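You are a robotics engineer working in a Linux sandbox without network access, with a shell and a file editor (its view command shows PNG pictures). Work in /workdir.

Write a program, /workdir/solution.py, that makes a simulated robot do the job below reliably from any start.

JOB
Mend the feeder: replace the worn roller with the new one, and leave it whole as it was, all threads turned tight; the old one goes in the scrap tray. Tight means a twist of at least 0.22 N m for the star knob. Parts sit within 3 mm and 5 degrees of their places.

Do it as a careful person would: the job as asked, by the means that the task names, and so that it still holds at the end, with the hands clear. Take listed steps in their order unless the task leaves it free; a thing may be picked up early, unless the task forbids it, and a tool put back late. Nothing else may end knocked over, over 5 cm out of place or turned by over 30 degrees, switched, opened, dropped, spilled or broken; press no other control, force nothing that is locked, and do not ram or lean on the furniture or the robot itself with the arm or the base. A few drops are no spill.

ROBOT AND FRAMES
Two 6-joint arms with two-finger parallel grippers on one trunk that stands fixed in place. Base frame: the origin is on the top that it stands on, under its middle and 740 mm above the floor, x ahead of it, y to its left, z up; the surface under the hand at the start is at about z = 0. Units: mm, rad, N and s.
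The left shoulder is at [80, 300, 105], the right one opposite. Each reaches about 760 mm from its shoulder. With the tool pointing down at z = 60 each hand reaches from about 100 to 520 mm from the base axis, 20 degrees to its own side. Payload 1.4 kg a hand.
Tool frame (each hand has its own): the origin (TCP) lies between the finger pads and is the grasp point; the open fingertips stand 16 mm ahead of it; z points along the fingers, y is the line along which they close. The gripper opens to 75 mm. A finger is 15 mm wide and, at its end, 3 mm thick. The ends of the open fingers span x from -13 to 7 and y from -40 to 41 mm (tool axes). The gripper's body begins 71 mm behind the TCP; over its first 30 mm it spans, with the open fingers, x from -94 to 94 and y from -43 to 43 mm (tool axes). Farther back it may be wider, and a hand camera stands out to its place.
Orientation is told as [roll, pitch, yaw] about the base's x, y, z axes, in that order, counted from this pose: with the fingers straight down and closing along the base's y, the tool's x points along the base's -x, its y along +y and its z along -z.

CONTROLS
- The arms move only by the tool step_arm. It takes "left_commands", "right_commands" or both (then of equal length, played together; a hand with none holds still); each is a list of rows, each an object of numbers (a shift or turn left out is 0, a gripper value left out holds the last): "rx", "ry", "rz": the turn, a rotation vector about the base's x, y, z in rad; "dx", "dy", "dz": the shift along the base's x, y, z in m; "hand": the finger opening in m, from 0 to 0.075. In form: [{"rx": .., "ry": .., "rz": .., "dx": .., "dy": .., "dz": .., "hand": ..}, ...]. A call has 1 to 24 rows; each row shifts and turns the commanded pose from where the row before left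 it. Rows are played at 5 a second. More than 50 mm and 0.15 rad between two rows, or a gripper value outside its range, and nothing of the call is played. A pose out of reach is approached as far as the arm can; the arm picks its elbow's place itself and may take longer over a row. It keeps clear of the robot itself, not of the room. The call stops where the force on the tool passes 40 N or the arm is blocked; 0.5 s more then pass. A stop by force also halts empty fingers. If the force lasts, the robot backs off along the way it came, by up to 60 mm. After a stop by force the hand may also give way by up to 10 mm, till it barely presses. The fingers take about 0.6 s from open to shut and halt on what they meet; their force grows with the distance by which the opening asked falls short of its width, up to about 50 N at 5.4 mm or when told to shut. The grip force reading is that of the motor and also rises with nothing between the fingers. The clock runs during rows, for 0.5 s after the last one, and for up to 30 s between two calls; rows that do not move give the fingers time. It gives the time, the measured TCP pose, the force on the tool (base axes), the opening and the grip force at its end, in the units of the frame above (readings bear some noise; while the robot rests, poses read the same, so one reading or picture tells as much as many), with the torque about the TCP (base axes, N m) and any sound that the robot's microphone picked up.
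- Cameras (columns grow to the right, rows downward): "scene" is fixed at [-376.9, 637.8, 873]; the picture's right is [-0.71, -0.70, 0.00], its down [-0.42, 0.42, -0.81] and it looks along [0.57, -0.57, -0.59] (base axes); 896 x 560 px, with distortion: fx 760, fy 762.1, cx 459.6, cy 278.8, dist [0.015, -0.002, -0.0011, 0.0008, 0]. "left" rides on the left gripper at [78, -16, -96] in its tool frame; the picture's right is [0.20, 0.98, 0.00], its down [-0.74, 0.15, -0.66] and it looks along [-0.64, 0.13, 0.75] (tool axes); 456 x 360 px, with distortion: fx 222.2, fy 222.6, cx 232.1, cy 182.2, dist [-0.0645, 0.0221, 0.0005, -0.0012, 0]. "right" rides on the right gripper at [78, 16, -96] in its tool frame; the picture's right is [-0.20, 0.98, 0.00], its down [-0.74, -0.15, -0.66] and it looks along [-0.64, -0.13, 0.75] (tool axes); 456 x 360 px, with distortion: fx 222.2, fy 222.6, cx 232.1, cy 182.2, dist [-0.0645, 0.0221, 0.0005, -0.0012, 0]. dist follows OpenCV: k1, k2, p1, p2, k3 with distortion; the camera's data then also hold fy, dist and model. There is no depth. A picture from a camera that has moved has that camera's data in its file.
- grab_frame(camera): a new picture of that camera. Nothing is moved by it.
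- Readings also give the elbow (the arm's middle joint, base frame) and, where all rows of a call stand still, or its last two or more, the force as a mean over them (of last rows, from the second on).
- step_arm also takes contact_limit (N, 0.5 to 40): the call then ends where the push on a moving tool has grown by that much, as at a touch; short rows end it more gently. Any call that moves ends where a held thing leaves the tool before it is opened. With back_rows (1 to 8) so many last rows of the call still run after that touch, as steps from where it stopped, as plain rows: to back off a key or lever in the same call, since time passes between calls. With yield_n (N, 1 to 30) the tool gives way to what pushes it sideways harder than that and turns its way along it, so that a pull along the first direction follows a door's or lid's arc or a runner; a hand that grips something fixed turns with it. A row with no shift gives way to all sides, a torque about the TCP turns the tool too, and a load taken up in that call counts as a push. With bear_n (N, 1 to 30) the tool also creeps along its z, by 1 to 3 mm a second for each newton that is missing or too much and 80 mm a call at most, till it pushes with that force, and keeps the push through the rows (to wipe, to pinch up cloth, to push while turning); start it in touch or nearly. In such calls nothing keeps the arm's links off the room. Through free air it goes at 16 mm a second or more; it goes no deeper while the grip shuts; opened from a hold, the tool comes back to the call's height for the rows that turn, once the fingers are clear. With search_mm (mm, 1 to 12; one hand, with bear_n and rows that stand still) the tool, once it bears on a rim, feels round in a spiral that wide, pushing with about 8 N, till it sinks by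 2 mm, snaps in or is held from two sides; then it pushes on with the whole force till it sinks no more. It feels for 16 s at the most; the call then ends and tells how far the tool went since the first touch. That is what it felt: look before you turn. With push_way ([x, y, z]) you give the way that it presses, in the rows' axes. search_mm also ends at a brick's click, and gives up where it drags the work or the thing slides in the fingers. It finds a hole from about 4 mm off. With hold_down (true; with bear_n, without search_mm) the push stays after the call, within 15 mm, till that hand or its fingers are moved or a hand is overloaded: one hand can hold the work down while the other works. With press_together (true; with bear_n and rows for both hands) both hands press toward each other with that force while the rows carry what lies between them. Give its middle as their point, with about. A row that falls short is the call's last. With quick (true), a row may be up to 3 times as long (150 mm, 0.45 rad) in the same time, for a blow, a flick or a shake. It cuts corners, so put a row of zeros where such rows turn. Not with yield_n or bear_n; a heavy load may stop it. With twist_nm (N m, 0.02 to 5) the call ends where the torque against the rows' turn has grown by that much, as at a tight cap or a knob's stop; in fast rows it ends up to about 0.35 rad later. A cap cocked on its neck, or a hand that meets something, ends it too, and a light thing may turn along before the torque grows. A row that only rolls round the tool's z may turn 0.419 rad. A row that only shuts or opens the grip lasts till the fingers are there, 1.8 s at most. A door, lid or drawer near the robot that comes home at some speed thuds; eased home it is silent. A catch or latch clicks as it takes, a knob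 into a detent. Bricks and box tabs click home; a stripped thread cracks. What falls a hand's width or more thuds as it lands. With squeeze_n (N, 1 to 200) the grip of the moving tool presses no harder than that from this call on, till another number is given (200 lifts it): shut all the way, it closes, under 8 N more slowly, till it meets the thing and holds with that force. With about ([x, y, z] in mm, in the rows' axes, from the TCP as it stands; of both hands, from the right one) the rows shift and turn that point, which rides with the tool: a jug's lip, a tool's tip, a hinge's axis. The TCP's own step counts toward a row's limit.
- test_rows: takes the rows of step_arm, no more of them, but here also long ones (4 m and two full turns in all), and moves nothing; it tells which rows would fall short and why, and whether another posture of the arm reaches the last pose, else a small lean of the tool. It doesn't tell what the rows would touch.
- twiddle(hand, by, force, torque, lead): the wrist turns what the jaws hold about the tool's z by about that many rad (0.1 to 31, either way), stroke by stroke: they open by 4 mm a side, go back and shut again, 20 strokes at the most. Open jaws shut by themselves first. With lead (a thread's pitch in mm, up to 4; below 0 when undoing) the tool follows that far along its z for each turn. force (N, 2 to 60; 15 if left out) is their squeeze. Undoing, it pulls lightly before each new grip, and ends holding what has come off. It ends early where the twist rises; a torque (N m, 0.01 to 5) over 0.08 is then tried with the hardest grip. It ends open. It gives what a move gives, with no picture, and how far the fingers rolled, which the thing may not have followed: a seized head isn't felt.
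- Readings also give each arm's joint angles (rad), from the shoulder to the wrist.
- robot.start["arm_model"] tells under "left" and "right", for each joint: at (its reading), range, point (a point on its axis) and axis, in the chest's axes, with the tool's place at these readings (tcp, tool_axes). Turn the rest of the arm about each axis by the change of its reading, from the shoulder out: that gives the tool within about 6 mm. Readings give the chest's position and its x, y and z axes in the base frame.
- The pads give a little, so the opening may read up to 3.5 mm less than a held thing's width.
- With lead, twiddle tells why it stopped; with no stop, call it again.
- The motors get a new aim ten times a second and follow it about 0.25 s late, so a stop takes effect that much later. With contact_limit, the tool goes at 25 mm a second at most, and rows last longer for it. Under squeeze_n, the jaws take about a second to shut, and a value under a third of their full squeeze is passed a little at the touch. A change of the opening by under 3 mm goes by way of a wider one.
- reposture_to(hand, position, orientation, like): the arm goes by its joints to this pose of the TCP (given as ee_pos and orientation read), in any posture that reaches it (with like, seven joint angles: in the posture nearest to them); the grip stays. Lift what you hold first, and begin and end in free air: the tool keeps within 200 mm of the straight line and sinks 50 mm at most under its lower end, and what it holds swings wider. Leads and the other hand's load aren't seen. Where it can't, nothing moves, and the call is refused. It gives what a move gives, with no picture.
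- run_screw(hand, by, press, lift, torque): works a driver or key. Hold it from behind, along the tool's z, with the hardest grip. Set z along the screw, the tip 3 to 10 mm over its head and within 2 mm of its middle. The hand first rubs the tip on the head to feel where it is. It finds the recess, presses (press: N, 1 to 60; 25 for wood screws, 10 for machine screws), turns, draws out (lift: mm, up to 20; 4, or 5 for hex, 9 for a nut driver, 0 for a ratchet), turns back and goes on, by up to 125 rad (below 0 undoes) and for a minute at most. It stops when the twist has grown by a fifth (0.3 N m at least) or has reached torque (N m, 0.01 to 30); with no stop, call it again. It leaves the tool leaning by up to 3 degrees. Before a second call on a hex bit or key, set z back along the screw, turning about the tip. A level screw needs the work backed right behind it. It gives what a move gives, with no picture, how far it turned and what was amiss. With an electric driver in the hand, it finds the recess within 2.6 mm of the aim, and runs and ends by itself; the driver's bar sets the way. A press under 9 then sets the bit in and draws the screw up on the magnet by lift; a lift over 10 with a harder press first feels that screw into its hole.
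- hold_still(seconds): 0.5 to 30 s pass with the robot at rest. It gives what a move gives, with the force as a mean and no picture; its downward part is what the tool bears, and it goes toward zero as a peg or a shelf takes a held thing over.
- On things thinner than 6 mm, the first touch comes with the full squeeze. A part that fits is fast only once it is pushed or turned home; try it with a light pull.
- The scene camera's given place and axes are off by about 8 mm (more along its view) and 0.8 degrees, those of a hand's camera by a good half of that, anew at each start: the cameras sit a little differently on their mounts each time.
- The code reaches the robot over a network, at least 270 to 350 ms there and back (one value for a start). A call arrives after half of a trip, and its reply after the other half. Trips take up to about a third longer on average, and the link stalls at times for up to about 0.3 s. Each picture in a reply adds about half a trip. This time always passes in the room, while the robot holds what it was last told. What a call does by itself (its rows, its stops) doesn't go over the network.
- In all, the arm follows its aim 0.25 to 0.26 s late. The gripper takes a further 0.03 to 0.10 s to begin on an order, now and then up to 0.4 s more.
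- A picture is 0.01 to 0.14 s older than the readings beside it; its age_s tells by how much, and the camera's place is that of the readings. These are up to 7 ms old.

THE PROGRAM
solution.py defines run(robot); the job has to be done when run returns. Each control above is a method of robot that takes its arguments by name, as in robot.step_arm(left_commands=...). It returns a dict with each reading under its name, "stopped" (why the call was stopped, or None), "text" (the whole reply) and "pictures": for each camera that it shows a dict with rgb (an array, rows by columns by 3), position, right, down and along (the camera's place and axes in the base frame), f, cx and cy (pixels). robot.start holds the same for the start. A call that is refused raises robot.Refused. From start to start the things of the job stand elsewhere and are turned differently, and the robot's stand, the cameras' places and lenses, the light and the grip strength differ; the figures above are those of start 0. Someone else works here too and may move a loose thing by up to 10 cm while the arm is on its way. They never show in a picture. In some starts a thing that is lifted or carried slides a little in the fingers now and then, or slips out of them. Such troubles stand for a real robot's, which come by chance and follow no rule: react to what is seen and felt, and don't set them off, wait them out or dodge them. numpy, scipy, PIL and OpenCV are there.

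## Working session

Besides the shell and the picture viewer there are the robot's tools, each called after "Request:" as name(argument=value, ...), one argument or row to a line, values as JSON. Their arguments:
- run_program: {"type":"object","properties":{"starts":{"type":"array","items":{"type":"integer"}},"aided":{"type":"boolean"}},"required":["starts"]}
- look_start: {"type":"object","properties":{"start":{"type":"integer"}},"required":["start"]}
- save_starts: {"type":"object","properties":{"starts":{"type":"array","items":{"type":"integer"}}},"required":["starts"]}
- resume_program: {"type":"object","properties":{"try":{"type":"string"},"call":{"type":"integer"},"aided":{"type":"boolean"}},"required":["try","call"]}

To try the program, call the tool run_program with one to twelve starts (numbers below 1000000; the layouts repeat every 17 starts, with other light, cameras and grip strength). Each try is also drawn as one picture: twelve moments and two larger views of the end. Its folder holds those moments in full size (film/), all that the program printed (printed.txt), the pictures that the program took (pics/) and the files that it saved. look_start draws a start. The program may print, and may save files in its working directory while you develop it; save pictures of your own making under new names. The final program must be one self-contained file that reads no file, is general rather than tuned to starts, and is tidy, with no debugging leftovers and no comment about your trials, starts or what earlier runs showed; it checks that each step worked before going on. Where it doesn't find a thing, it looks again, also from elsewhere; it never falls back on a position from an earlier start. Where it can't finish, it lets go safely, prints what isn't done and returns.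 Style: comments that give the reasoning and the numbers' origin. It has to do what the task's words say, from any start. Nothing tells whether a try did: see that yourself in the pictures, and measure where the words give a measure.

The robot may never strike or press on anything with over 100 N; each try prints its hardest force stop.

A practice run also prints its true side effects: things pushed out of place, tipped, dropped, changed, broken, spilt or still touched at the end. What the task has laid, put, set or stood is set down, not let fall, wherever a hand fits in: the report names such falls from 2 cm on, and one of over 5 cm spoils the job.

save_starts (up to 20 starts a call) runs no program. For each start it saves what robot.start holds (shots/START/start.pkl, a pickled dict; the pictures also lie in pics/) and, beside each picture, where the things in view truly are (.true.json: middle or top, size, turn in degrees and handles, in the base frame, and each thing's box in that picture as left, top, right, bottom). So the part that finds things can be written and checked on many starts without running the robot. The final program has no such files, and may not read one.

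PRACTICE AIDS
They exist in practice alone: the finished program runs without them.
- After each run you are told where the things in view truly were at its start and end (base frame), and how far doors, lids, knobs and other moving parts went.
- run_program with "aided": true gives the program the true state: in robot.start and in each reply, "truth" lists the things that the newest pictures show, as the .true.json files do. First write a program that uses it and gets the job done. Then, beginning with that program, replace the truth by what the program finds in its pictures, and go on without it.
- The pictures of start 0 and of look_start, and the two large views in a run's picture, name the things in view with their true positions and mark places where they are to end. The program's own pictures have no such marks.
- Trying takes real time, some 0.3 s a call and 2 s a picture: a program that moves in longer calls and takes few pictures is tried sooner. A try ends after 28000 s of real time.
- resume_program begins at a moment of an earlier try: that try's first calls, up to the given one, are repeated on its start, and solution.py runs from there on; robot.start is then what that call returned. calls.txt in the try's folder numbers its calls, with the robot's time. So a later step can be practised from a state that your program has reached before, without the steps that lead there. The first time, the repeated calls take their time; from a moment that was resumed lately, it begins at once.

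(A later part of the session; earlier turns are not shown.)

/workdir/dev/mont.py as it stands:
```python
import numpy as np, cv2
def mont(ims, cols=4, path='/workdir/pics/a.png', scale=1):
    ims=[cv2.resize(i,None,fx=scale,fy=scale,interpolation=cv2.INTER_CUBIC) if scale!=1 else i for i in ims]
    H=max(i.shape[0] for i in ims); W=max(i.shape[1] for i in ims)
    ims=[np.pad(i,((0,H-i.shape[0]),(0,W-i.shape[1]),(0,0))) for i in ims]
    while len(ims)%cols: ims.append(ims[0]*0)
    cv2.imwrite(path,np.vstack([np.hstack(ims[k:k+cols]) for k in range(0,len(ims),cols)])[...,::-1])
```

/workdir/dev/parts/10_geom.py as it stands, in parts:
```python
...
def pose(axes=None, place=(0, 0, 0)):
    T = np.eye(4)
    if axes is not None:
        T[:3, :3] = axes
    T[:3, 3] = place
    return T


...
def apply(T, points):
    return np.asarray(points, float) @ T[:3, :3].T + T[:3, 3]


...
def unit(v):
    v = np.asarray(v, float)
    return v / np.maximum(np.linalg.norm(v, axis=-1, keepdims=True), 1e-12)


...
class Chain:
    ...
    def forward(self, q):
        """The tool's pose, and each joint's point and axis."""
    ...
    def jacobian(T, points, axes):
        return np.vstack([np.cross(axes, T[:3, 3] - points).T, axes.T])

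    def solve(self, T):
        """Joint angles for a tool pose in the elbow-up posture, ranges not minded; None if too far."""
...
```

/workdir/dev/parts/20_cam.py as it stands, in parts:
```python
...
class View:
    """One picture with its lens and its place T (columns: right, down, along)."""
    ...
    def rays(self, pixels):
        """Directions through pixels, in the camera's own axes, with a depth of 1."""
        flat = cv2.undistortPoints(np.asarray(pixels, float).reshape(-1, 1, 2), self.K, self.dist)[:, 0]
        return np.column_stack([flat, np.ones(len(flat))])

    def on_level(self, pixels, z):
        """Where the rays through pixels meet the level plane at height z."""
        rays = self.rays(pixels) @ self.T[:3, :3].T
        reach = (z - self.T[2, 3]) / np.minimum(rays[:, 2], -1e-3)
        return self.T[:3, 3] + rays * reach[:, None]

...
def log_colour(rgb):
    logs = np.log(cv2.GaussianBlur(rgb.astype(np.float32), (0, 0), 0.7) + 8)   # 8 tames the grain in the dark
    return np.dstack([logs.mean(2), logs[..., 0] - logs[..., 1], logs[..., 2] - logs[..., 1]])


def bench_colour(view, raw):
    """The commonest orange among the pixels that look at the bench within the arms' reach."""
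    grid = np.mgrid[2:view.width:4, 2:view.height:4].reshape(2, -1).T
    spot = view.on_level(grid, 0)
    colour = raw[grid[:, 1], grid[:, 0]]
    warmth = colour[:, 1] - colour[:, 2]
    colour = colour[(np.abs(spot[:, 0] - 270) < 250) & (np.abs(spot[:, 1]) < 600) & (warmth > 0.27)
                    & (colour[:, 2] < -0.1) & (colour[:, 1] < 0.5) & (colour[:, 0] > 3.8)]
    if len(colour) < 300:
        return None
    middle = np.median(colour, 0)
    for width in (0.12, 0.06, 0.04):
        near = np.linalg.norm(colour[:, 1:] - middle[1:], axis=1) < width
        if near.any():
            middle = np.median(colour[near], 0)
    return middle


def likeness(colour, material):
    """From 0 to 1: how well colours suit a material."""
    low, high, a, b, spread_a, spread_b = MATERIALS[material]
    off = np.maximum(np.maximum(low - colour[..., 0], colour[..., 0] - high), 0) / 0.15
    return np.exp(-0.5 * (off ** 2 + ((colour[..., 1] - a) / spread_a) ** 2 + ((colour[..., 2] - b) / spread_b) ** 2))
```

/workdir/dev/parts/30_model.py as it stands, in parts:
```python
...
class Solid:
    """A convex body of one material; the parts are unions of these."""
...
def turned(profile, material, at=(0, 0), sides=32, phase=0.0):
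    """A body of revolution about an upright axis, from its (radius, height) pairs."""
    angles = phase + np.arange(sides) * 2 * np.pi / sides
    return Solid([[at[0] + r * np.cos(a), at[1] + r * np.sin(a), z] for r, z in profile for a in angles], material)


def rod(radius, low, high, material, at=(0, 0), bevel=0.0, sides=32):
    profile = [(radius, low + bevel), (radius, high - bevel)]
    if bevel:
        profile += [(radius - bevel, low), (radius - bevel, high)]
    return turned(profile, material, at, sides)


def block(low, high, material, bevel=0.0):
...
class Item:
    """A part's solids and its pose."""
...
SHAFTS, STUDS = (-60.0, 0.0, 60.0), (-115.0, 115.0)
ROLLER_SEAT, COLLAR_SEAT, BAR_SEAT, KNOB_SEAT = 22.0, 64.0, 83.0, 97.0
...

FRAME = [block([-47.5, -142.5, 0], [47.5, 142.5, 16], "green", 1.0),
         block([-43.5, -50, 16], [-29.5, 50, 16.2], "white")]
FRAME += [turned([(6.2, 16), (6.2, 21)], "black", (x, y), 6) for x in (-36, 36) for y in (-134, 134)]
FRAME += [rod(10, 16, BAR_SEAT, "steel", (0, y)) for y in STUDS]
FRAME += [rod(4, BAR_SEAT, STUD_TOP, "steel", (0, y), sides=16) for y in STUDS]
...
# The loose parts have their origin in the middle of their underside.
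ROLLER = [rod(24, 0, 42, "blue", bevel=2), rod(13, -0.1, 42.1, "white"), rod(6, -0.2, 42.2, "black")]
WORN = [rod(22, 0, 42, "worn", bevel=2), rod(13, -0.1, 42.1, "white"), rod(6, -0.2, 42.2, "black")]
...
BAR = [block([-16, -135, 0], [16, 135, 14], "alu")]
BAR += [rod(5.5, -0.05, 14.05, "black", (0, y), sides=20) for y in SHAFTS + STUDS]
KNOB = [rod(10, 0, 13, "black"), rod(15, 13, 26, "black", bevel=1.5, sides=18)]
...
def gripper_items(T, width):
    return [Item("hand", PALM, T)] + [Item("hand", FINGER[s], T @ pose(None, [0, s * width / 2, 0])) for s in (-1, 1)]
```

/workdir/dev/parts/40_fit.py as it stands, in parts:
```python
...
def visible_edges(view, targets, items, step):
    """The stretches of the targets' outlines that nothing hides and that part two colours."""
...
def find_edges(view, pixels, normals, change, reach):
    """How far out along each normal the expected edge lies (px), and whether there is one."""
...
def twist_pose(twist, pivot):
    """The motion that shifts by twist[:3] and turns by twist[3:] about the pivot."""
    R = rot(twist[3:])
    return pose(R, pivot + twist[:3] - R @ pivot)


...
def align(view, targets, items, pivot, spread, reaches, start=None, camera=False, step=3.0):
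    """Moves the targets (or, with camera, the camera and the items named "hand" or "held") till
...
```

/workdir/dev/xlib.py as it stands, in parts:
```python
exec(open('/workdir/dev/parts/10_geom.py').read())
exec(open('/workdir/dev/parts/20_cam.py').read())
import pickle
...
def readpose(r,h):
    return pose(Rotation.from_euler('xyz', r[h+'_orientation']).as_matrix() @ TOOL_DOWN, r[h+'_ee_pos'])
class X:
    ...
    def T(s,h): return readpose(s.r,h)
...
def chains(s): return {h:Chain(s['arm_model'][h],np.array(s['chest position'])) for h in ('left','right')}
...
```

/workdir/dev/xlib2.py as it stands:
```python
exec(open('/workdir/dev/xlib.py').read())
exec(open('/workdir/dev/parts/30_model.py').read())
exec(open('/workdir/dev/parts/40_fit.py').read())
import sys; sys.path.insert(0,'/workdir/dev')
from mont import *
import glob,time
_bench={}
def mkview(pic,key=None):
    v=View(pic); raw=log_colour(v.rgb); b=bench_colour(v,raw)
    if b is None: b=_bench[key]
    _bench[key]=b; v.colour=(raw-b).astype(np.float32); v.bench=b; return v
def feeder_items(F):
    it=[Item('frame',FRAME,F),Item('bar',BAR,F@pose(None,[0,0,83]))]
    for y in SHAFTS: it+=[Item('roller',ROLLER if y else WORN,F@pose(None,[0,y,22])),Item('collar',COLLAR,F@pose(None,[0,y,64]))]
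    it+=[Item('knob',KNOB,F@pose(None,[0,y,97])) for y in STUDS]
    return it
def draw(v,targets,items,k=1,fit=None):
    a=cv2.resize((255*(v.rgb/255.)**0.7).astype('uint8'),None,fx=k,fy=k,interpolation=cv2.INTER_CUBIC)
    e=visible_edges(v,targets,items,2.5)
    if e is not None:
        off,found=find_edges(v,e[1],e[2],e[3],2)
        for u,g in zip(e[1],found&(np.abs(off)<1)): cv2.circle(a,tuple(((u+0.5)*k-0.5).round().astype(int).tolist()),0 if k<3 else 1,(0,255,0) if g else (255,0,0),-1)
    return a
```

```bash
cd /workdir/dev; cat > t_b.py <<'EOF'
exec(open('/workdir/dev/xlib2.py').read())
for n in range(17):
    s=pickle.load(open(f'/workdir/shots/{n}/start.pkl','rb')); o=[]
    for h in ('scene','left','right'):
        v=View(s['pictures'][h]); raw=log_colour(v.rgb); o.append(bench_colour(v,raw))
    print(n,*o)
s=pickle.load(open(f'/workdir/shots/16/start.pkl','rb')); print(log_colour(s['pictures']['right']['rgb'])[50,::50])
L=pickle.load(open('/workdir/runs/003_start9/log.pkl','rb')); Ts=pickle.load(open('Ts2.pkl','rb')); ims=[]
for i in (0,6):
    v=mkview(L[i]['pic']); v.T=Ts[i]; fi=feeder_items(np.eye(4)); tg=[i for i in fi if i.solids is not WORN and i.solids is not KNOB]
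    items=fi+gripper_items(v.T@inv(inv(readpose(L[15]['r'],'left'))@View(L[15]['pic']).given),75)
    fit=align(v,tg,items,v.T[:3,3],np.diag([15.]*3+[0.06]*3)**2,[3,2,2],camera=True)
    ims.append(draw(v,tg,items,3)[:620])
mont(ims,1)
EOF
python3 t_b.py
```

```text
0 [ 4.71  0.16 -0.23] [ 4.85  0.17 -0.23] [ 4.79  0.17 -0.23]
1 [ 4.81  0.13 -0.21] [ 4.9   0.14 -0.21] [ 4.73  0.13 -0.2 ]
2 [ 4.81  0.2  -0.24] [ 4.84  0.2  -0.22] [ 4.82  0.12 -0.16]
3 [ 4.74  0.17 -0.23] [ 4.69  0.2  -0.24] [ 4.66  0.19 -0.23]
4 [ 4.82  0.15 -0.17] [ 4.58  0.15 -0.18] [ 4.71  0.14 -0.17]
5 [ 4.84  0.26 -0.3 ] [ 4.86  0.16 -0.24] [ 4.84  0.18 -0.25]
6 [ 5.1   0.24 -0.31] [ 5.13  0.16 -0.24] [ 4.98  0.1  -0.21]
7 [ 4.73  0.22 -0.21] [ 4.51  0.19 -0.21] [ 4.62  0.18 -0.22]
8 [ 4.99  0.19 -0.24] [ 4.64  0.22 -0.25] [ 4.9   0.15 -0.2 ]
9 [ 4.84  0.18 -0.32] [ 4.64  0.17 -0.24] [ 4.82  0.19 -0.27]
10 [ 4.73  0.18 -0.25] [ 4.77  0.2  -0.26] [ 4.84  0.22 -0.27]
11 [ 4.66  0.16 -0.24] [ 4.88  0.2  -0.25] [ 4.87  0.17 -0.25]
12 [ 4.84  0.17 -0.23] [ 4.92  0.14 -0.21] [ 4.98  0.12 -0.21]
13 [ 4.85  0.21 -0.25] [ 4.72  0.2  -0.23] [ 4.64  0.17 -0.21]
14 [ 4.84  0.18 -0.2 ] [ 4.61  0.22 -0.23] [ 4.78  0.24 -0.24]
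15 [ 4.79  0.13 -0.19] [ 4.68  0.14 -0.23] [ 4.81  0.17 -0.23]
16 [ 4.81  0.2  -0.21] [ 4.71  0.2  -0.2 ] None
[[ 4.33 -0.12  0.03]
 [ 4.36  0.09 -0.16]
 [ 4.45  0.1  -0.14]
 [ 4.63  0.11 -0.14]
 [ 4.87  0.1  -0.14]
 [ 4.88  0.09 -0.12]
 [ 4.92  0.08 -0.12]
 [ 4.96  0.08 -0.13]
 [ 4.92  0.09 -0.15]
 [ 4.97  0.08 -0.15]]
```

View /workdir/pics/a.png

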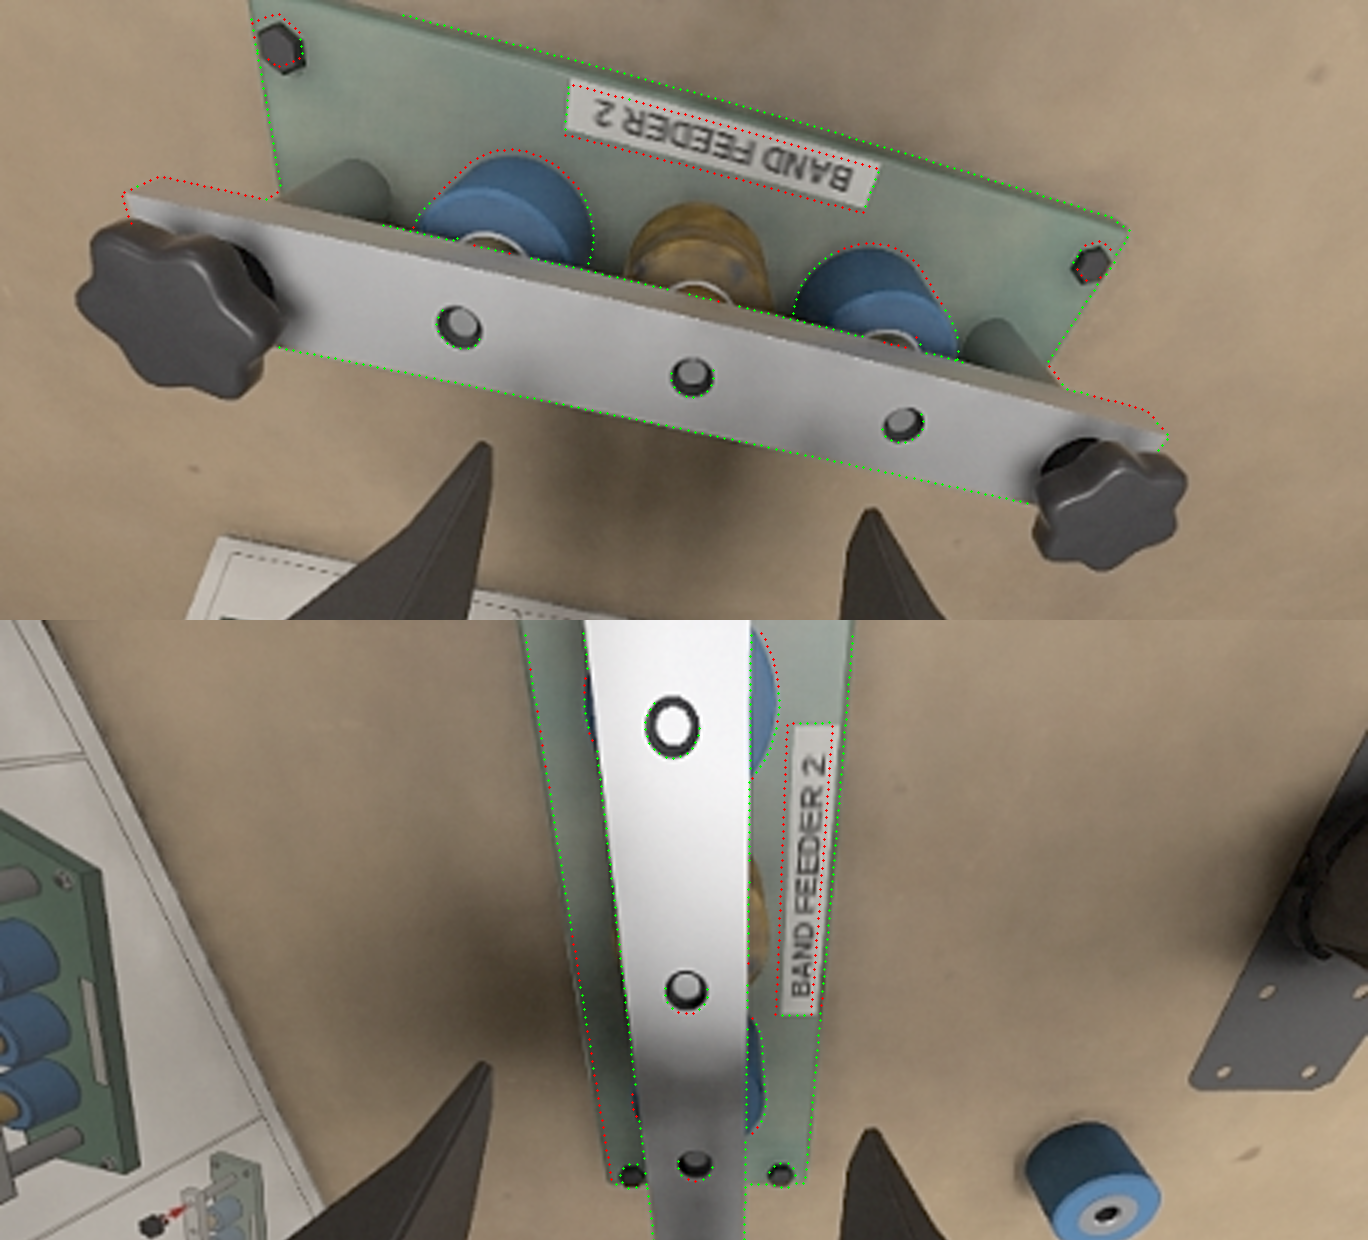

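```bash
cd /workdir/dev; python3 - <<'EOF'
s=open('parts/20_cam.py').read()
a=s.index('def bench_colour'); b=s.index('def likeness')
s=s[:a]+'''def bench_colour(view, raw):
    """The commonest orange among the pixels that look at the bench within the arms' reach."""
    grid = np.mgrid[2:view.width:4, 2:view.height:4].reshape(2, -1).T
    spot = view.on_level(grid, 0)
    colour = raw[grid[:, 1], grid[:, 0]]
    colour = colour[(np.abs(spot[:, 0] - 270) < 250) & (np.abs(spot[:, 1]) < 600) & (colour[:, 0] > 3.8)
                    & (colour[:, 2] < -0.03) & (colour[:, 1] < 0.45)]
    warmth = colour[:, 1] - colour[:, 2]
    if len(colour) < 300 or np.percentile(warmth, 85) < 0.15:
        return None
    middle = np.median(colour[warmth > np.percentile(warmth, 85) - 0.08], 0)
    for width in (0.08, 0.05, 0.04):
        near = np.linalg.norm(colour[:, 1:] - middle[1:], axis=1) < width
        if near.any():
            middle = np.median(colour[near], 0)
    return middle


'''+s[b:]
open('parts/20_cam.py','w').write(s)
s=open('parts/30_model.py').read()
s=s.replace('[-47.5, -142.5, 0], [47.5, 142.5, 16], "green", 1.0','[-50, -143, 0], [50, 143, 16], "green", 2.0').replace('[-43.5, -50, 16], [-29.5, 50, 16.2]','[-47, -50, 16], [-33, 50, 16.2]')
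open('parts/30_model.py','w').write(s)
EOF
python3 t_fit.py | tail -8
cat > t_ba2.py <<'EOF'
exec(open('/workdir/dev/xlib2.py').read())
D=dict(px=50.,py=143.,ph=16.,pb=2.,pbb=1.,lx0=-47.,lx1=-33.,ly=50.,bx=36.,by=134.,br=6.2,bh=5.,postr=10.,holer=5.5,rb=2.,colr=12.,rr=24.,bw=16.,bl=135.,bb=0.3)
def model(D):
    globals().update(D)
    P=[[sx*(px-i),sy*(py-j),z] for sx in(-1,1) for sy in(-1,1) for (i,j,z) in[(pb,pb,ph),(0,pb,ph-pb),(pb,0,ph-pb),(0,pb,pbb),(pb,0,pbb),(pbb+.01,pb+.01,0),(pb+.01,pbb+.01,0)]]
    S=[Solid(P,'green'),block([lx0,-ly,ph],[lx1,ly,ph+0.2],'white')]
    S+=[turned([(br,ph),(br,ph+bh)],'black',(a*bx,b*by),6,PH) for a in(-1,1) for b in (-1,1)]
    S+=[rod(postr,ph,83,'steel',(0,y)) for y in STUDS]+[rod(rr,22,64,'blue',(0,y),rb) for y in (-60,60)]
    S+=[rod(colr,64,82,'brass',(0,y)) for y in SHAFTS]+[rod(holer,96,97.05,'black',(0,y)) for y in SHAFTS]+[block([-bw,-bl,83],[bw,bl,97],'alu',bb)]
    return S
def sd(view,s,q):
    loc=apply(inv(view.T),s.points); xy=(loc[:,:2]/np.maximum(loc[:,2:],1)); idx=cv2.convexHull(xy.astype(np.float32),returnPoints=False)[:,0]
    a=xy[idx]; t=unit(np.roll(a,-1,0)-a); n=np.column_stack([t[:,1],-t[:,0]])
    return (q@n.T-(a*n).sum(1)).max(1)*222
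R=[o for o in pickle.load(open('fits.pkl','rb')) if o['share']>0.5]; V=[]
for o in R:
    v=mkview(o['pic']); v.T=inv(o['F'])@o['T']; V.append(v)
free=list(D); PH=float(sys.argv[1])
other=[Item('o',WORN,pose(None,[0,0,22]))]+[Item('k',KNOB,pose(None,[0,y,97])) for y in STUDS]+[Item('hub',[rod(13,60,64.1,'white',(0,y)) for y in (-60,60)],np.eye(4))]
for it,reach in enumerate([4,3,3,2,2]):
    S=model(D); M=[]; tg=[Item('f',S,np.eye(4))]; sh=[]
    for v,o in zip(V,R):
        items=tg+other+gripper_items(v.T@inv(o['X']),75)
        sh.append(align(v,tg,items,v.T[:3,3],np.diag([15.]*3+[0.06]*3)**2,[reach],camera=True).share)
        P,p,n,ch,own=visible_edges(v,tg,items,3.); off,fo=find_edges(v,p,n,ch,reach)
        M.append((v.rays((p+off[:,None]*n)[fo])[:,:2],own[fo]))
    def resid(S,i): return np.concatenate([sd(V[i],s,M[i][0][M[i][1]==k]) for k,s in enumerate(S)])
    use=range(len(V)); r0=[resid(S,i) for i in use]; N=sum(map(len,r0)); J=np.zeros((N,len(free)+6*len(V)))
    for k,n in enumerate(free):
        S2=model({**D,n:D[n]+0.05}); J[:,k]=(np.concatenate([resid(S2,i) for i in use])-np.concatenate(r0))/0.05
    o=0
    for i in use:
        T0=V[i].T
        for k in range(6):
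            e=np.zeros(6); e[k]=1e-4 if k>=3 else 0.02; V[i].T=twist_pose(e,T0[:3,3])@T0; J[o:o+len(r0[i]),len(free)+6*i+k]=(resid(S,i)-r0[i])/e[k]
        V[i].T=T0; o+=len(r0[i])
    r=np.concatenate(r0); dx=np.zeros(J.shape[1])
    for sc in (2,1,.7,.5,.5):
        w=1/(1+((r+J@dx)/sc)**2); dx=-np.linalg.solve(J.T@(J*w[:,None])+1e-1*np.eye(J.shape[1]),J.T@(w*r))
    for k,n in enumerate(free): D[n]=max(D[n]+dx[k],0.05) if n in('bb','pb','rb','pbb') else D[n]+dx[k]
    for i in use: V[i].T=twist_pose(dx[len(free)+6*i:][:6],V[i].T[:3,3])@V[i].T
    print(round(np.mean(sh),3),round(np.median(np.abs(r)),3),{n:round(float(D[n]),2) for n in free})
EOF
python3 t_ba2.py 0 | tail -2 & python3 t_ba2.py 0.5236 | tail -1; wait
```

```text
== 5 right mount [ 82.33  14.02 -99.38] [ 0.17 -0.09 -0.41] 0.64 [ 4.98  0.18 -0.25]
== 7 left mount [ 78.46 -17.25 -99.51] [0.22 0.06 0.19] 0.72 [ 4.75  0.19 -0.22]
== 7 right mount [  75.17   15.96 -100.58] [-0.08  0.1  -0.52] 0.72 [ 4.82  0.17 -0.22]
== 8 left mount [ 84.54 -20.37 -99.96] [0.16 0.3  0.13] 0.9 [ 4.62  0.21 -0.24]
== 8 right mount [ 77.87  15.07 -97.23] [-0.06  0.01 -0.36] 0.62 [ 5.04  0.15 -0.19]
[0.73 0.74 0.76 0.79 0.8  0.8  0.81 0.81 0.81 0.82 0.82 0.83 0.83 0.83 0.84 0.86 0.86 0.86 0.86 0.86 0.86 0.88 0.88 0.88 0.89 0.89 0.89 0.89 0.89 0.9  0.9  0.9  0.9  0.9  0.91 0.91 0.91 0.91 0.91
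 0.92 0.92 0.92 0.92 0.92 0.92 0.92 0.92 0.92 0.93 0.93 0.93 0.93 0.93 0.93 0.93 0.93 0.93 0.93 0.94 0.94 0.94 0.94 0.94 0.94 0.94 0.94 0.95 0.95 0.95 0.95 0.95 0.95 0.96 0.96 0.97 0.97 0.97 0.97
 0.97 0.97 0.97 0.97 0.97 0.98 0.98 0.98 1.  ]
0.917 0.119 {'px': 49.78, 'py': 144.39, 'ph': 16.28, 'pb': 2.71, 'pbb': 2.6, 'lx0': -47.16, 'lx1': -32.9, 'ly': 50.03, 'bx': 35.83, 'by': 134.01, 'br': 6.09, 'bh': 4.57, 'postr': 9.79, 'holer': 5.4, 'rb': 1.75, 'colr': 11.97, 'rr': 23.89, 'bw': 16.04, 'bl': 135.0, 'bb': 0.05}
0.919 0.116 {'px': 49.8, 'py': 144.42, 'ph': 16.35, 'pb': 2.81, 'pbb': 2.63, 'lx0': -47.18, 'lx1': -32.92, 'ly': 50.02, 'bx': 35.84, 'by': 134.07, 'br': 6.23, 'bh': 4.34, 'postr': 9.79, 'holer': 5.4, 'rb': 1.76, 'colr': 11.96, 'rr': 23.89, 'bw': 16.05, 'bl': 135.02, 'bb': 0.05}
0.919 0.116 {'px': 49.8, 'py': 144.42, 'ph': 16.35, 'pb': 2.81, 'pbb': 2.64, 'lx0': -47.18, 'lx1': -32.93, 'ly': 50.02, 'bx': 35.84, 'by': 134.07, 'br': 6.23, 'bh': 4.34, 'postr': 9.8, 'holer': 5.4, 'rb': 1.75, 'colr': 11.95, 'rr': 23.89, 'bw': 16.05, 'bl': 135.02, 'bb': 0.05}
```

```bash
cd /workdir/dev; python3 - <<'EOF'
s=open('parts/30_model.py').read()
s=s.replace('[-50, -143, 0], [50, 143, 16], "green", 2.0','[-49.8, -144.4, 0], [49.8, 144.4, 16.3], "green", 2.7').replace('[-47, -50, 16], [-33, 50, 16.2]','[-47.2, -50, 16], [-32.9, 50, 16.5]')
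s=s.replace('turned([(6.2, 16), (6.2, 21)], "black", (x, y), 6) for x in (-36, 36)','turned([(6.2, 16), (6.2, 20.7)], "black", (x, y), 6) for x in (-35.9, 35.9)')
s=s.replace('rod(10, 16, BAR_SEAT','rod(9.8, 16, BAR_SEAT').replace('rod(24, 0, 42, "blue", bevel=2)','rod(23.9, 0, 42, "blue", bevel=1.75)').replace('rod(5.5, -0.05','rod(5.4, -0.05')
open('parts/30_model.py','w').write(s)
EOF
python3 t_fit.py | tail -3 | cut -c1-150
cat > t_err.py <<'EOF'
exec(open('/workdir/dev/xlib2.py').read())
R=pickle.load(open('fits.pkl','rb'))
groups=sorted(set((o['n'],o['h']) for o in R))
for g in groups:
    s=pickle.load(open(f'/workdir/shots/{g[0]}/start.pkl','rb')); ch=chains(s)[g[1]]
    O=[o for o in R if (o['n'],o['h'])==g]; H=[];Y=[];W=[]
    for o in O:
        q=np.array(o['q'])[ch.used]; T,p,a=ch.forward(q); J=ch.jacobian(T,p,a); H.append(J)
        Y.append(np.concatenate(gap(o['read'],o['true'])))
    H=np.array(H);Y=np.array(Y); w=np.array([1/0.7]*3+[1/0.005]*3)
    A=(H*w[None,:,None]).reshape(-1,6); b=(Y*w).ravel()
    th=np.linalg.solve(A.T@A+np.eye(6)/0.05**2,A.T@b); res=Y-H@th
    print(g,'joint offs deg',np.degrees(th),'res sd',res[:,:3].std(0),np.degrees(res[:,3:].std(0)),'mean',res[:,:3].mean(0),np.degrees(res[:,3:].mean(0)))
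    if g in [(9,'left'),(16,'left'),(0,'right')]:
        for o,h_,y in zip(O,H,Y): print('     ',np.array(o['q'])[ch.used],'dq',np.degrees(np.linalg.solve(h_,y)),y[:3],np.degrees(y[3:]))
EOF
python3 t_err.py
```

```text
[0.72 0.75 0.77 0.8  0.81 0.83 0.83 0.83 0.83 0.83 0.83 0.83 0.84 0.84 0.85 0.86 0.87 0.87 0.88 0.88 0.89 0.89 0.89 0.9  0.9  0.9  0.9  0.9  0.9  0.91
 0.93 0.93 0.93 0.93 0.93 0.93 0.93 0.94 0.94 0.94 0.94 0.94 0.94 0.94 0.95 0.95 0.95 0.95 0.95 0.96 0.96 0.96 0.96 0.96 0.96 0.96 0.96 0.96 0.97 0.97
 0.97 0.98 0.98 0.98 0.98 0.99 0.99 1.   1.  ]
(0, 'left') joint offs deg [ 1.73 -3.4   5.58 -5.21 -0.9   0.86] res sd [0.96 2.61 3.92] [0.32 0.15 0.17] mean [-1.04  0.92 -0.72] [-0.76 -0.87  0.11]
(0, 'right') joint offs deg [ 0.97 -2.51  3.09 -2.67  1.39  4.74] res sd [1.09 1.55 1.67] [0.28 0.18 0.15] mean [-0.43 -0.3  -0.16] [ 0.12 -0.25  0.03]
      [0.61 0.52 0.99 1.48 1.56 0.61] dq [ 0.85 -3.11  4.2  -3.36  1.67  4.71] [-1.94  3.46  2.19] [ 0.52 -2.36 -4.07]
      [0.37 0.42 1.18 1.5  1.57 0.38] dq [ 0.67 -2.95  3.71 -3.19  1.15  4.35] [-1.75  3.4   0.63] [-0.06 -2.6  -3.71]
      [0.28 0.31 1.33 1.5  1.57 1.27] dq [ 0.88 -2.79  2.69 -2.43  1.5   4.43] [0.37 2.02 2.72] [-0.72 -2.85 -3.55]
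      [ 0.47  0.38  1.22  1.5   1.57 -0.52] dq [ 0.51 -2.86  3.33 -2.85  0.95  4.48] [-4.39  1.36  1.96] [ 0.41 -2.46 -4.01]
      [ 0.76  0.52  1.    1.49  1.58 -0.74] dq [ 0.77 -3.44  4.86 -3.79  0.89  4.61] [-6.51  1.13  2.08] [ 1.49 -1.91 -3.92]
      [0.74 0.37 1.24 1.48 1.57 0.73] dq [ 1.52 -2.46  2.85 -2.74  1.79  5.08] [-3.45  6.04  0.77] [ 0.45 -2.75 -3.64]
      [0.89 0.4  1.14 1.5  1.56 0.9 ] dq [ 1.28 -2.04  2.35 -2.44  1.85  5.15] [-2.15  5.66  1.41] [ 0.79 -2.31 -4.04]
      [0.81 0.65 0.77 1.49 1.56 0.12] dq [ 1.34 -4.2   6.64 -4.79  1.63  4.91] [-7.13  5.43  2.2 ] [ 1.33 -1.95 -3.81]
(5, 'left') joint offs deg [ 0.51 -0.08 -0.09  0.65  1.56  3.72] res sd [0.9  1.   0.54] [0.2  0.19 0.17] mean [-0.04  0.11 -0.07] [-0.02 -0.11 -0.05]
(5, 'right') joint offs deg [ 2.81 -3.88  5.62 -6.15  2.46  5.35] res sd [0.58 2.77 2.83] [0.3  0.16 0.13] mean [-0.82 -0.52 -0.49] [ 0.51 -0.63 -0.1 ]
(7, 'left') joint offs deg [ 0.04 -1.19  1.59 -1.1  -0.89  2.5 ] res sd [1.04 0.94 1.82] [0.29 0.26 0.16] mean [-0.26  0.28 -0.15] [-0.08 -0.24 -0.03]
(7, 'right') joint offs deg [ 0.21  0.44 -0.26  0.85  0.27  2.24] res sd [0.77 0.73 1.63] [0.46 0.19 0.19] mean [-0.22 -0.18 -0.16] [ 0.18 -0.3  -0.07]
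(8, 'left') joint offs deg [ 0.51  0.25 -0.4   0.78  0.73 -0.4 ] res sd [0.64 1.91 0.35] [0.35 0.25 0.15] mean [ 0.43 -0.09  0.02] [-0.04 -0.07 -0.01]
(9, 'left') joint offs deg [-0.43 -1.88  1.48 -1.45 -0.45  1.08] res sd [0.6  1.72 1.41] [0.26 0.21 0.12] mean [-0.71  0.07 -0.02] [-0.03 -0.18  0.04]
      [0.   0.13 1.53 1.48 1.57 0.  ] dq [-0.22 -2.1   1.96 -1.78 -0.43  1.23] [-1.61 -1.2   0.37] [-0.43 -1.92  1.45]
      [-0.    0.01  1.65  1.48  1.57  0.  ] dq [-0.29 -2.1   1.7  -1.59 -0.44  1.15] [-1.6  -1.01  0.42] [-0.45 -1.99  1.44]
      [ 0.   -0.12  1.63  1.33  1.58 -0.  ] dq [-0.41 -2.08  1.52 -1.31 -0.45  1.2 ] [-2.36 -0.38  2.15] [-0.79 -1.87  1.42]
      [-0.   -0.4   1.74  1.29  1.57 -0.  ] dq [-0.35 -1.7   0.69 -0.72 -0.45  1.11] [-2.28 -0.81  3.34] [-0.93 -1.73  1.09]
      [-0.32  0.2   1.45  1.5   1.57 -0.32] dq [-0.91 -1.87  1.92 -1.95 -0.95  0.49] [-1.17  0.99 -0.18] [-0.31 -2.1   1.4 ]
      [0.31 0.19 1.46 1.49 1.57 0.31] dq [ 0.16 -1.86  1.9  -1.74 -0.06  1.89] [-1.54 -1.96  0.25] [-0.58 -1.6   1.73]
      [-0.16  0.01  1.65  1.48  1.57  1.15] dq [-0.05 -1.9   1.4  -1.19 -0.29  1.49] [-0.75 -1.2   1.93] [-0.02 -1.71  1.54]
      [ 0.15  0.02  1.65  1.48  1.57 -1.15] dq [-0.44 -1.98  1.51 -1.71 -0.51  1.28] [-1.45  0.32  1.15] [-0.84 -2.07  1.73]
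      [-0.52  0.18  1.49  1.47  1.57  0.69] dq [-0.77 -2.06  2.04 -1.8  -0.68  0.73] [-1.56  0.76  1.1 ] [ 0.31 -1.93  1.5 ]
      [ 0.52  0.19  1.49  1.48  1.57 -0.69] dq [ 0.2  -1.8   1.91 -1.98 -0.08  1.9 ] [-2.08 -1.52 -0.15] [-0.99 -1.6   1.7 ]
      [ 0.   -0.1   1.76  1.48  1.58  0.  ] dq [-0.29 -2.15  1.51 -1.44 -0.33  1.1 ] [-1.55 -0.79  0.21] [-0.33 -2.08  1.39]
      [-0.   -0.23  2.04  1.33  1.57  0.  ] dq [-0.32 -2.48  1.61 -1.37 -0.3   1.13] [-1.71 -0.81 -0.48] [-0.3  -2.24  1.45]
      [-0.01 -0.41  2.31  1.05  1.57 -0.01] dq [-0.4  -2.72  1.47 -1.01 -0.37  1.08] [-1.41 -0.72  0.67] [-0.56 -2.26  1.38]
      [-0.51 -0.29  2.24  1.02  1.48 -0.5 ] dq [-2.05 -2.16  1.49 -1.36 -1.42 -0.22] [-1.98  2.43  0.03] [-0.19 -2.45  1.6 ]
      [-0.44 -0.12  1.76  1.5   1.57 -0.44] dq [-1.78 -1.69  1.24 -1.55 -1.   -0.13] [-1.55  2.9  -0.7 ] [-0.06 -2.24  1.65]
(13, 'left') joint offs deg [-0.01 -1.59  1.71 -1.58 -1.37 -1.01] res sd [0.44 1.33 1.09] [0.29 0.18 0.17] mean [-0.36  0.08 -0.03] [-0.01 -0.13 -0.01]
(16, 'left') joint offs deg [ 0.25 -0.07 -0.29  0.47 -0.7  -4.67] res sd [0.84 0.87 0.43] [0.28 0.16 0.17] mean [ 0.07 -0.19 -0.  ] [ 0.05 -0.06 -0.01]
      [0.27 0.33 1.28 1.48 1.57 0.26] dq [ 0.15 -0.07 -0.27  0.46 -0.51 -4.7 ] [-1.75  1.65  1.69] [-0.21  0.16 -4.87]
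      [-0.04  0.33  1.31  1.49  1.57 -0.03] dq [ 0.3  -0.24 -0.08  0.38 -0.96 -4.79] [-1.4  -0.79  1.77] [-0.87  0.04 -5.11]
      [-0.15  0.27  1.39  1.49  1.57  0.84] dq [ 0.5  -0.87  0.46  0.05 -0.65 -4.46] [-5.02 -3.1   3.03] [-0.62 -0.45 -4.96]
      [ 0.06  0.26  1.38  1.5   1.56 -0.92] dq [-0.01 -0.04 -0.38  0.5  -1.05 -4.68] [ 1.97 -0.94  1.27] [-1.1   0.1  -4.66]
      [ 0.43  0.26  1.37  1.49  1.57 -1.07] dq [ 0.02 -0.3   0.01  0.2  -0.88 -4.75] [ 1.44 -1.68  1.08] [-0.73  0.24 -4.8 ]
      [0.36 0.1  1.55 1.49 1.57 0.33] dq [ 0.64  0.08 -0.45  0.59 -0.4  -4.51] [-2.2   0.03  1.84] [-0.32  0.36 -5.15]
      [0.58 0.09 1.56 1.49 1.57 0.58] dq [ 0.28  0.58 -1.06  0.91 -0.33 -4.51] [-0.92  1.4   2.25] [-0.04  0.54 -4.79]
      [ 0.53  0.34  1.24  1.5   1.57 -0.15] dq [ 0.28  0.14 -0.39  0.5  -0.66 -4.85] [-0.01  0.19  0.94] [-0.18  0.39 -5.16]
```

```bash
cd /workdir/dev; cat > t_err2.py <<'EOF'
exec(open('/workdir/dev/xlib2.py').read())
from scipy.optimize import minimize
R=pickle.load(open('fits.pkl','rb'))
groups=sorted(set((o['n'],o['h']) for o in R))
def cols(ch,q):
    T,p,a=ch.forward(q); t=T[:3,3]; J=ch.jacobian(T,p,a); I=np.eye(3); Z=np.zeros((3,3))
    rotc=lambda ax,pt: np.vstack([np.cross(ax,t-pt).T,ax.T])
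    C={'basexy':np.vstack([I,Z])[:,:2],'basez':np.vstack([I,Z])[:,2:],'basetilt':rotc(I[:2],ch.points[0]),'j1':J[:,:1],'j23':J[:,1:3],'j45':J[:,3:5],'j6':J[:,5:],
       'len':np.column_stack([np.r_[unit(p[2]-p[1]),0,0,0],np.r_[unit(p[3]-p[2]),0,0,0]]),
       'twist':np.hstack([rotc(unit(p[2]-p[1])[None],p[1]),rotc(unit(p[3]-p[2])[None],p[2])]),
       'toolt':np.vstack([T[:3,:3],Z]),'toolr':np.vstack([Z,T[:3,:3]]),
       'gain':J*(q-ch.rest)}
    arm=lambda k,m: sum(mm*np.cross(pt-p[k],-UP)@a[k] for mm,pt in m)/400
    hand=(p[5]+t)/2
    C['flex']=np.column_stack([J[:,1]*arm(1,[(1,(p[1]+p[2])/2),(1,(p[2]+p[3])/2),(1.2,hand)]),J[:,2]*arm(2,[(1,(p[2]+p[3])/2),(1.2,hand)]),J[:,3]*arm(3,[(1.2,hand)])])
    return C
G=[]
for g in groups:
    s=pickle.load(open(f'/workdir/shots/{g[0]}/start.pkl','rb')); ch=chains(s)[g[1]]
    O=[o for o in R if (o['n'],o['h'])==g]; Cs=[cols(ch,np.array(o['q'])[ch.used]) for o in O]
    N=[]
    for o in O:
        A=np.eye(6); d=o['true'][:3,3]-o['pivot']; A[:3,3:]=np.array([[0,d[2],-d[1]],[-d[2],0,d[0]],[d[1],-d[0],0]]); N.append(A@np.linalg.inv(o['info'])@A.T)
    G.append(({k:np.vstack([c[k] for c in Cs]) for k in Cs[0]},np.concatenate([np.concatenate(gap(o['read'],o['true'])) for o in O]),N))
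from scipy.linalg import block_diag
keys=list(G[0][0]); s0=dict(basexy=3,basez=3,basetilt=.02,j1=.02,j23=.02,j45=.02,j6=.04,len=2,twist=.005,toolt=1,toolr=.005,gain=.005,flex=.005)
def K(g,x):
    C,y,N=g; s=np.exp(x)
    return sum(s[i]**2*C[k]@C[k].T for i,k in enumerate(keys))+block_diag(*[n*s[-3]**2+np.diag([s[-2]**2]*3+[s[-1]**2]*3) for n in N])
def nll(x):
    t=0
    for g in G:
        k=K(g,x); t+=0.5*g[1]@np.linalg.solve(k,g[1])+0.5*np.linalg.slogdet(k)[1]
    return t
r=minimize(nll,np.log([s0[k] for k in keys]+[1,.3,.002]),method='L-BFGS-B')
print({k:round(float(v),4) for k,v in zip(keys+['meas','wt','wr'],np.exp(r.x))})
E=[];E2=[]
for gg,g in zip(groups,G):
    k=K(g,r.x); al=np.linalg.solve(k,g[1]); s=np.exp(r.x)
    print(gg,{kk:(s[i]**2*g[0][kk].T@al*(57.3 if s[i]<0.1 else 1)).round(1).tolist() for i,kk in enumerate(keys) if kk in('basexy','basez','basetilt','j23','j45','len','flex')})
    n=len(g[1])//6
    for i in range(n):
        te=np.arange(6*i,6*i+6); tr=np.setdiff1d(np.arange(6*n),te); E.append(g[1][te]-k[np.ix_(te,tr)]@np.linalg.solve(k[np.ix_(tr,tr)],g[1][tr]))
        tr=np.arange(6)
        if i: E2.append(g[1][te]-k[np.ix_(te,tr)]@np.linalg.solve(k[np.ix_(tr,tr)],g[1][tr]))
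for e in (E,E2):
    e=np.array(e); print(e[:,:3].std(0),np.degrees(e[:,3:].std(0)),np.abs(e[:,:3]).max(0),np.degrees(np.abs(e[:,3:]).max(0)))
EOF
python3 t_err2.py
```

```text
{'basexy': 6.4701, 'basez': 1.692, 'basetilt': 0.0131, 'j1': 0.0051, 'j23': 0.0003, 'j45': 0.031, 'j6': 0.0497, 'len': 0.2088, 'twist': 0.0001, 'toolt': 0.7326, 'toolr': 0.0038, 'gain': 0.0022, 'flex': 0.005, 'meas': 0.4742, 'wt': 0.6612, 'wr': 0.0022}
(0, 'left') {'basexy': [-15.4, 2.5], 'basez': [-1.4], 'basetilt': [0.1, -1.6], 'j23': [0.0, -0.0], 'j45': [-3.9, -2.5], 'len': [-0.0, -0.0], 'flex': [0.5, -0.1, 0.1]}
(0, 'right') {'basexy': [-7.0, -1.6], 'basez': [-0.9], 'basetilt': [0.1, -0.7], 'j23': [-0.0, -0.0], 'j45': [-1.5, 0.9], 'len': [-0.0, -0.0], 'flex': [0.1, -0.1, 0.0]}
(5, 'left') {'basexy': [0.9, 1.4], 'basez': [-0.7], 'basetilt': [0.1, -0.6], 'j23': [-0.0, -0.0], 'j45': [0.5, 1.1], 'len': [-0.0, -0.0], 'flex': [0.1, -0.0, 0.1]}
(5, 'right') {'basexy': [-19.8, 2.5], 'basez': [-0.6], 'basetilt': [0.2, -0.7], 'j23': [-0.0, -0.0], 'j45': [-4.5, 1.5], 'len': [-0.0, -0.0], 'flex': [0.2, -0.3, 0.2]}
(7, 'left') {'basexy': [-1.3, 3.8], 'basez': [-1.5], 'basetilt': [0.2, -1.1], 'j23': [-0.0, 0.0], 'j45': [-0.6, -1.6], 'len': [-0.0, -0.0], 'flex': [0.2, 0.1, 0.0]}
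(7, 'right') {'basexy': [2.4, -1.5], 'basez': [-1.9], 'basetilt': [-0.0, -1.4], 'j23': [0.0, 0.0], 'j45': [0.4, -0.9], 'len': [-0.0, -0.0], 'flex': [0.4, 0.1, 0.0]}
(8, 'left') {'basexy': [6.7, -2.0], 'basez': [-1.8], 'basetilt': [-0.0, -1.0], 'j23': [0.0, 0.0], 'j45': [1.1, 0.5], 'len': [-0.0, -0.0], 'flex': [0.2, 0.2, -0.0]}
(9, 'left') {'basexy': [-4.4, 0.6], 'basez': [-0.4], 'basetilt': [0.1, -0.9], 'j23': [0.0, 0.0], 'j45': [-1.4, -0.6], 'len': [0.0, 0.1], 'flex': [0.3, 0.2, 0.2]}
(13, 'left') {'basexy': [-3.9, 1.8], 'basez': [-1.2], 'basetilt': [0.1, -1.0], 'j23': [-0.0, 0.0], 'j45': [-1.2, -1.9], 'len': [-0.0, -0.0], 'flex': [0.2, 0.1, -0.0]}
(16, 'left') {'basexy': [2.1, -1.5], 'basez': [-0.4], 'basetilt': [0.2, -0.6], 'j23': [0.0, 0.0], 'j45': [0.6, -1.0], 'len': [-0.0, -0.0], 'flex': [0.1, -0.0, -0.0]}
[0.98 0.9  0.66] [0.18 0.2  0.16] [2.64 1.92 2.47] [0.54 0.66 0.32]
[1.02 1.43 1.18] [0.33 0.23 0.2 ] [3.   3.34 3.78] [1.11 0.61 0.59]
```

```bash
cd /workdir/dev; sed -i "s/'gain':J\*(q-ch.rest)}/'gain':J*(q-ch.rest),'r45':np.vstack([0*a[3:5].T,a[3:5].T]),'r6':np.vstack([0*a[5:].T,a[5:].T]),'rb':np.vstack([Z,I])[:,:2],'radial':np.r_[unit((t-p[0])*[1,1,0]),0,0,0][:,None],'side':np.r_[a[1],0,0,0][:,None]}/; s/flex=.005)/flex=.005,r45=.02,r6=.02,rb=.01,radial=3,side=3)/; s/'j23','j45','len','flex'/'j45','r45','r6','j6','rb','radial','side','flex'/" t_err2.py; python3 t_err2.py
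```

```text
{'basexy': 6.3128, 'basez': 0.0059, 'basetilt': 0.0101, 'j1': 0.005, 'j23': 0.0, 'j45': 0.0301, 'j6': 0.0499, 'len': 0.002, 'twist': 0.0001, 'toolt': 0.6914, 'toolr': 0.0038, 'gain': 0.0021, 'r45': 0.0, 'r6': 0.0001, 'rb': 0.0058, 'radial': 0.0008, 'side': 0.0587, 'flex': 0.0041, 'meas': 0.4401, 'wt': 0.6746, 'wr': 0.0022}
(0, 'left') {'basexy': [-14.7, 2.2], 'basez': [-0.0], 'basetilt': [0.4, -1.3], 'j45': [-3.6, -2.4], 'j6': [-0.6], 'r45': [-0.0, -0.0], 'r6': [0.0], 'rb': [-0.4, -0.3], 'radial': [0.0], 'side': [0.0], 'flex': [0.3, -0.1, 0.1]}
(0, 'right') {'basexy': [-7.1, -1.6], 'basez': [-0.0], 'basetilt': [-0.0, -0.4], 'j45': [-1.4, 0.8], 'j6': [4.0], 'r45': [-0.0, 0.0], 'r6': [-0.0], 'rb': [0.0, -0.3], 'radial': [-0.0], 'side': [0.1], 'flex': [0.0, -0.1, 0.0]}
(5, 'left') {'basexy': [0.7, 1.5], 'basez': [-0.0], 'basetilt': [0.1, -0.3], 'j45': [0.5, 0.9], 'j6': [3.6], 'r45': [-0.0, 0.0], 'r6': [-0.0], 'rb': [0.1, -0.3], 'radial': [-0.0], 'side': [-0.1], 'flex': [0.1, -0.0, 0.0]}
(5, 'right') {'basexy': [-19.5, 2.5], 'basez': [-0.0], 'basetilt': [0.1, -0.6], 'j45': [-4.4, 1.4], 'j6': [3.2], 'r45': [-0.0, 0.0], 'r6': [0.0], 'rb': [0.1, -0.2], 'radial': [-0.0], 'side': [0.1], 'flex': [0.1, -0.2, 0.2]}
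(7, 'left') {'basexy': [-1.6, 3.9], 'basez': [-0.0], 'basetilt': [0.4, -0.8], 'j45': [-0.6, -1.7], 'j6': [2.3], 'r45': [-0.0, -0.0], 'r6': [-0.0], 'rb': [-0.0, -0.4], 'radial': [-0.0], 'side': [0.0], 'flex': [0.1, 0.0, 0.0]}
(7, 'right') {'basexy': [2.2, -1.6], 'basez': [-0.0], 'basetilt': [-0.2, -1.0], 'j45': [0.5, -0.9], 'j6': [2.3], 'r45': [0.0, -0.0], 'r6': [0.0], 'rb': [0.1, -0.4], 'radial': [0.0], 'side': [0.0], 'flex': [0.4, 0.1, 0.0]}
(8, 'left') {'basexy': [6.2, -2.0], 'basez': [-0.0], 'basetilt': [-0.0, -0.5], 'j45': [1.2, 0.5], 'j6': [-1.0], 'r45': [0.0, -0.0], 'r6': [-0.0], 'rb': [0.0, -0.5], 'radial': [0.0], 'side': [0.1], 'flex': [0.1, 0.2, -0.0]}
(9, 'left') {'basexy': [-4.6, 0.6], 'basez': [-0.0], 'basetilt': [0.0, -0.8], 'j45': [-1.4, -0.6], 'j6': [1.3], 'r45': [0.0, -0.0], 'r6': [0.0], 'rb': [0.0, -0.1], 'radial': [0.0], 'side': [0.2], 'flex': [0.3, 0.2, 0.2]}
(13, 'left') {'basexy': [-4.1, 2.0], 'basez': [-0.0], 'basetilt': [0.2, -0.7], 'j45': [-1.1, -1.8], 'j6': [-1.3], 'r45': [-0.0, -0.0], 'r6': [0.0], 'rb': [-0.2, -0.3], 'radial': [-0.0], 'side': [0.1], 'flex': [0.1, 0.1, -0.0]}
(16, 'left') {'basexy': [2.1, -1.7], 'basez': [0.0], 'basetilt': [0.1, -0.3], 'j45': [0.7, -1.1], 'j6': [-5.1], 'r45': [-0.0, -0.0], 'r6': [-0.0], 'rb': [0.2, -0.3], 'radial': [-0.0], 'side': [0.1], 'flex': [0.0, -0.0, -0.0]}
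[0.96 0.91 0.68] [0.18 0.2  0.16] [2.65 1.95 2.69] [0.55 0.64 0.3 ]
[1.03 1.43 1.15] [0.33 0.23 0.2 ] [3.1  3.29 3.64] [1.12 0.61 0.55]
```

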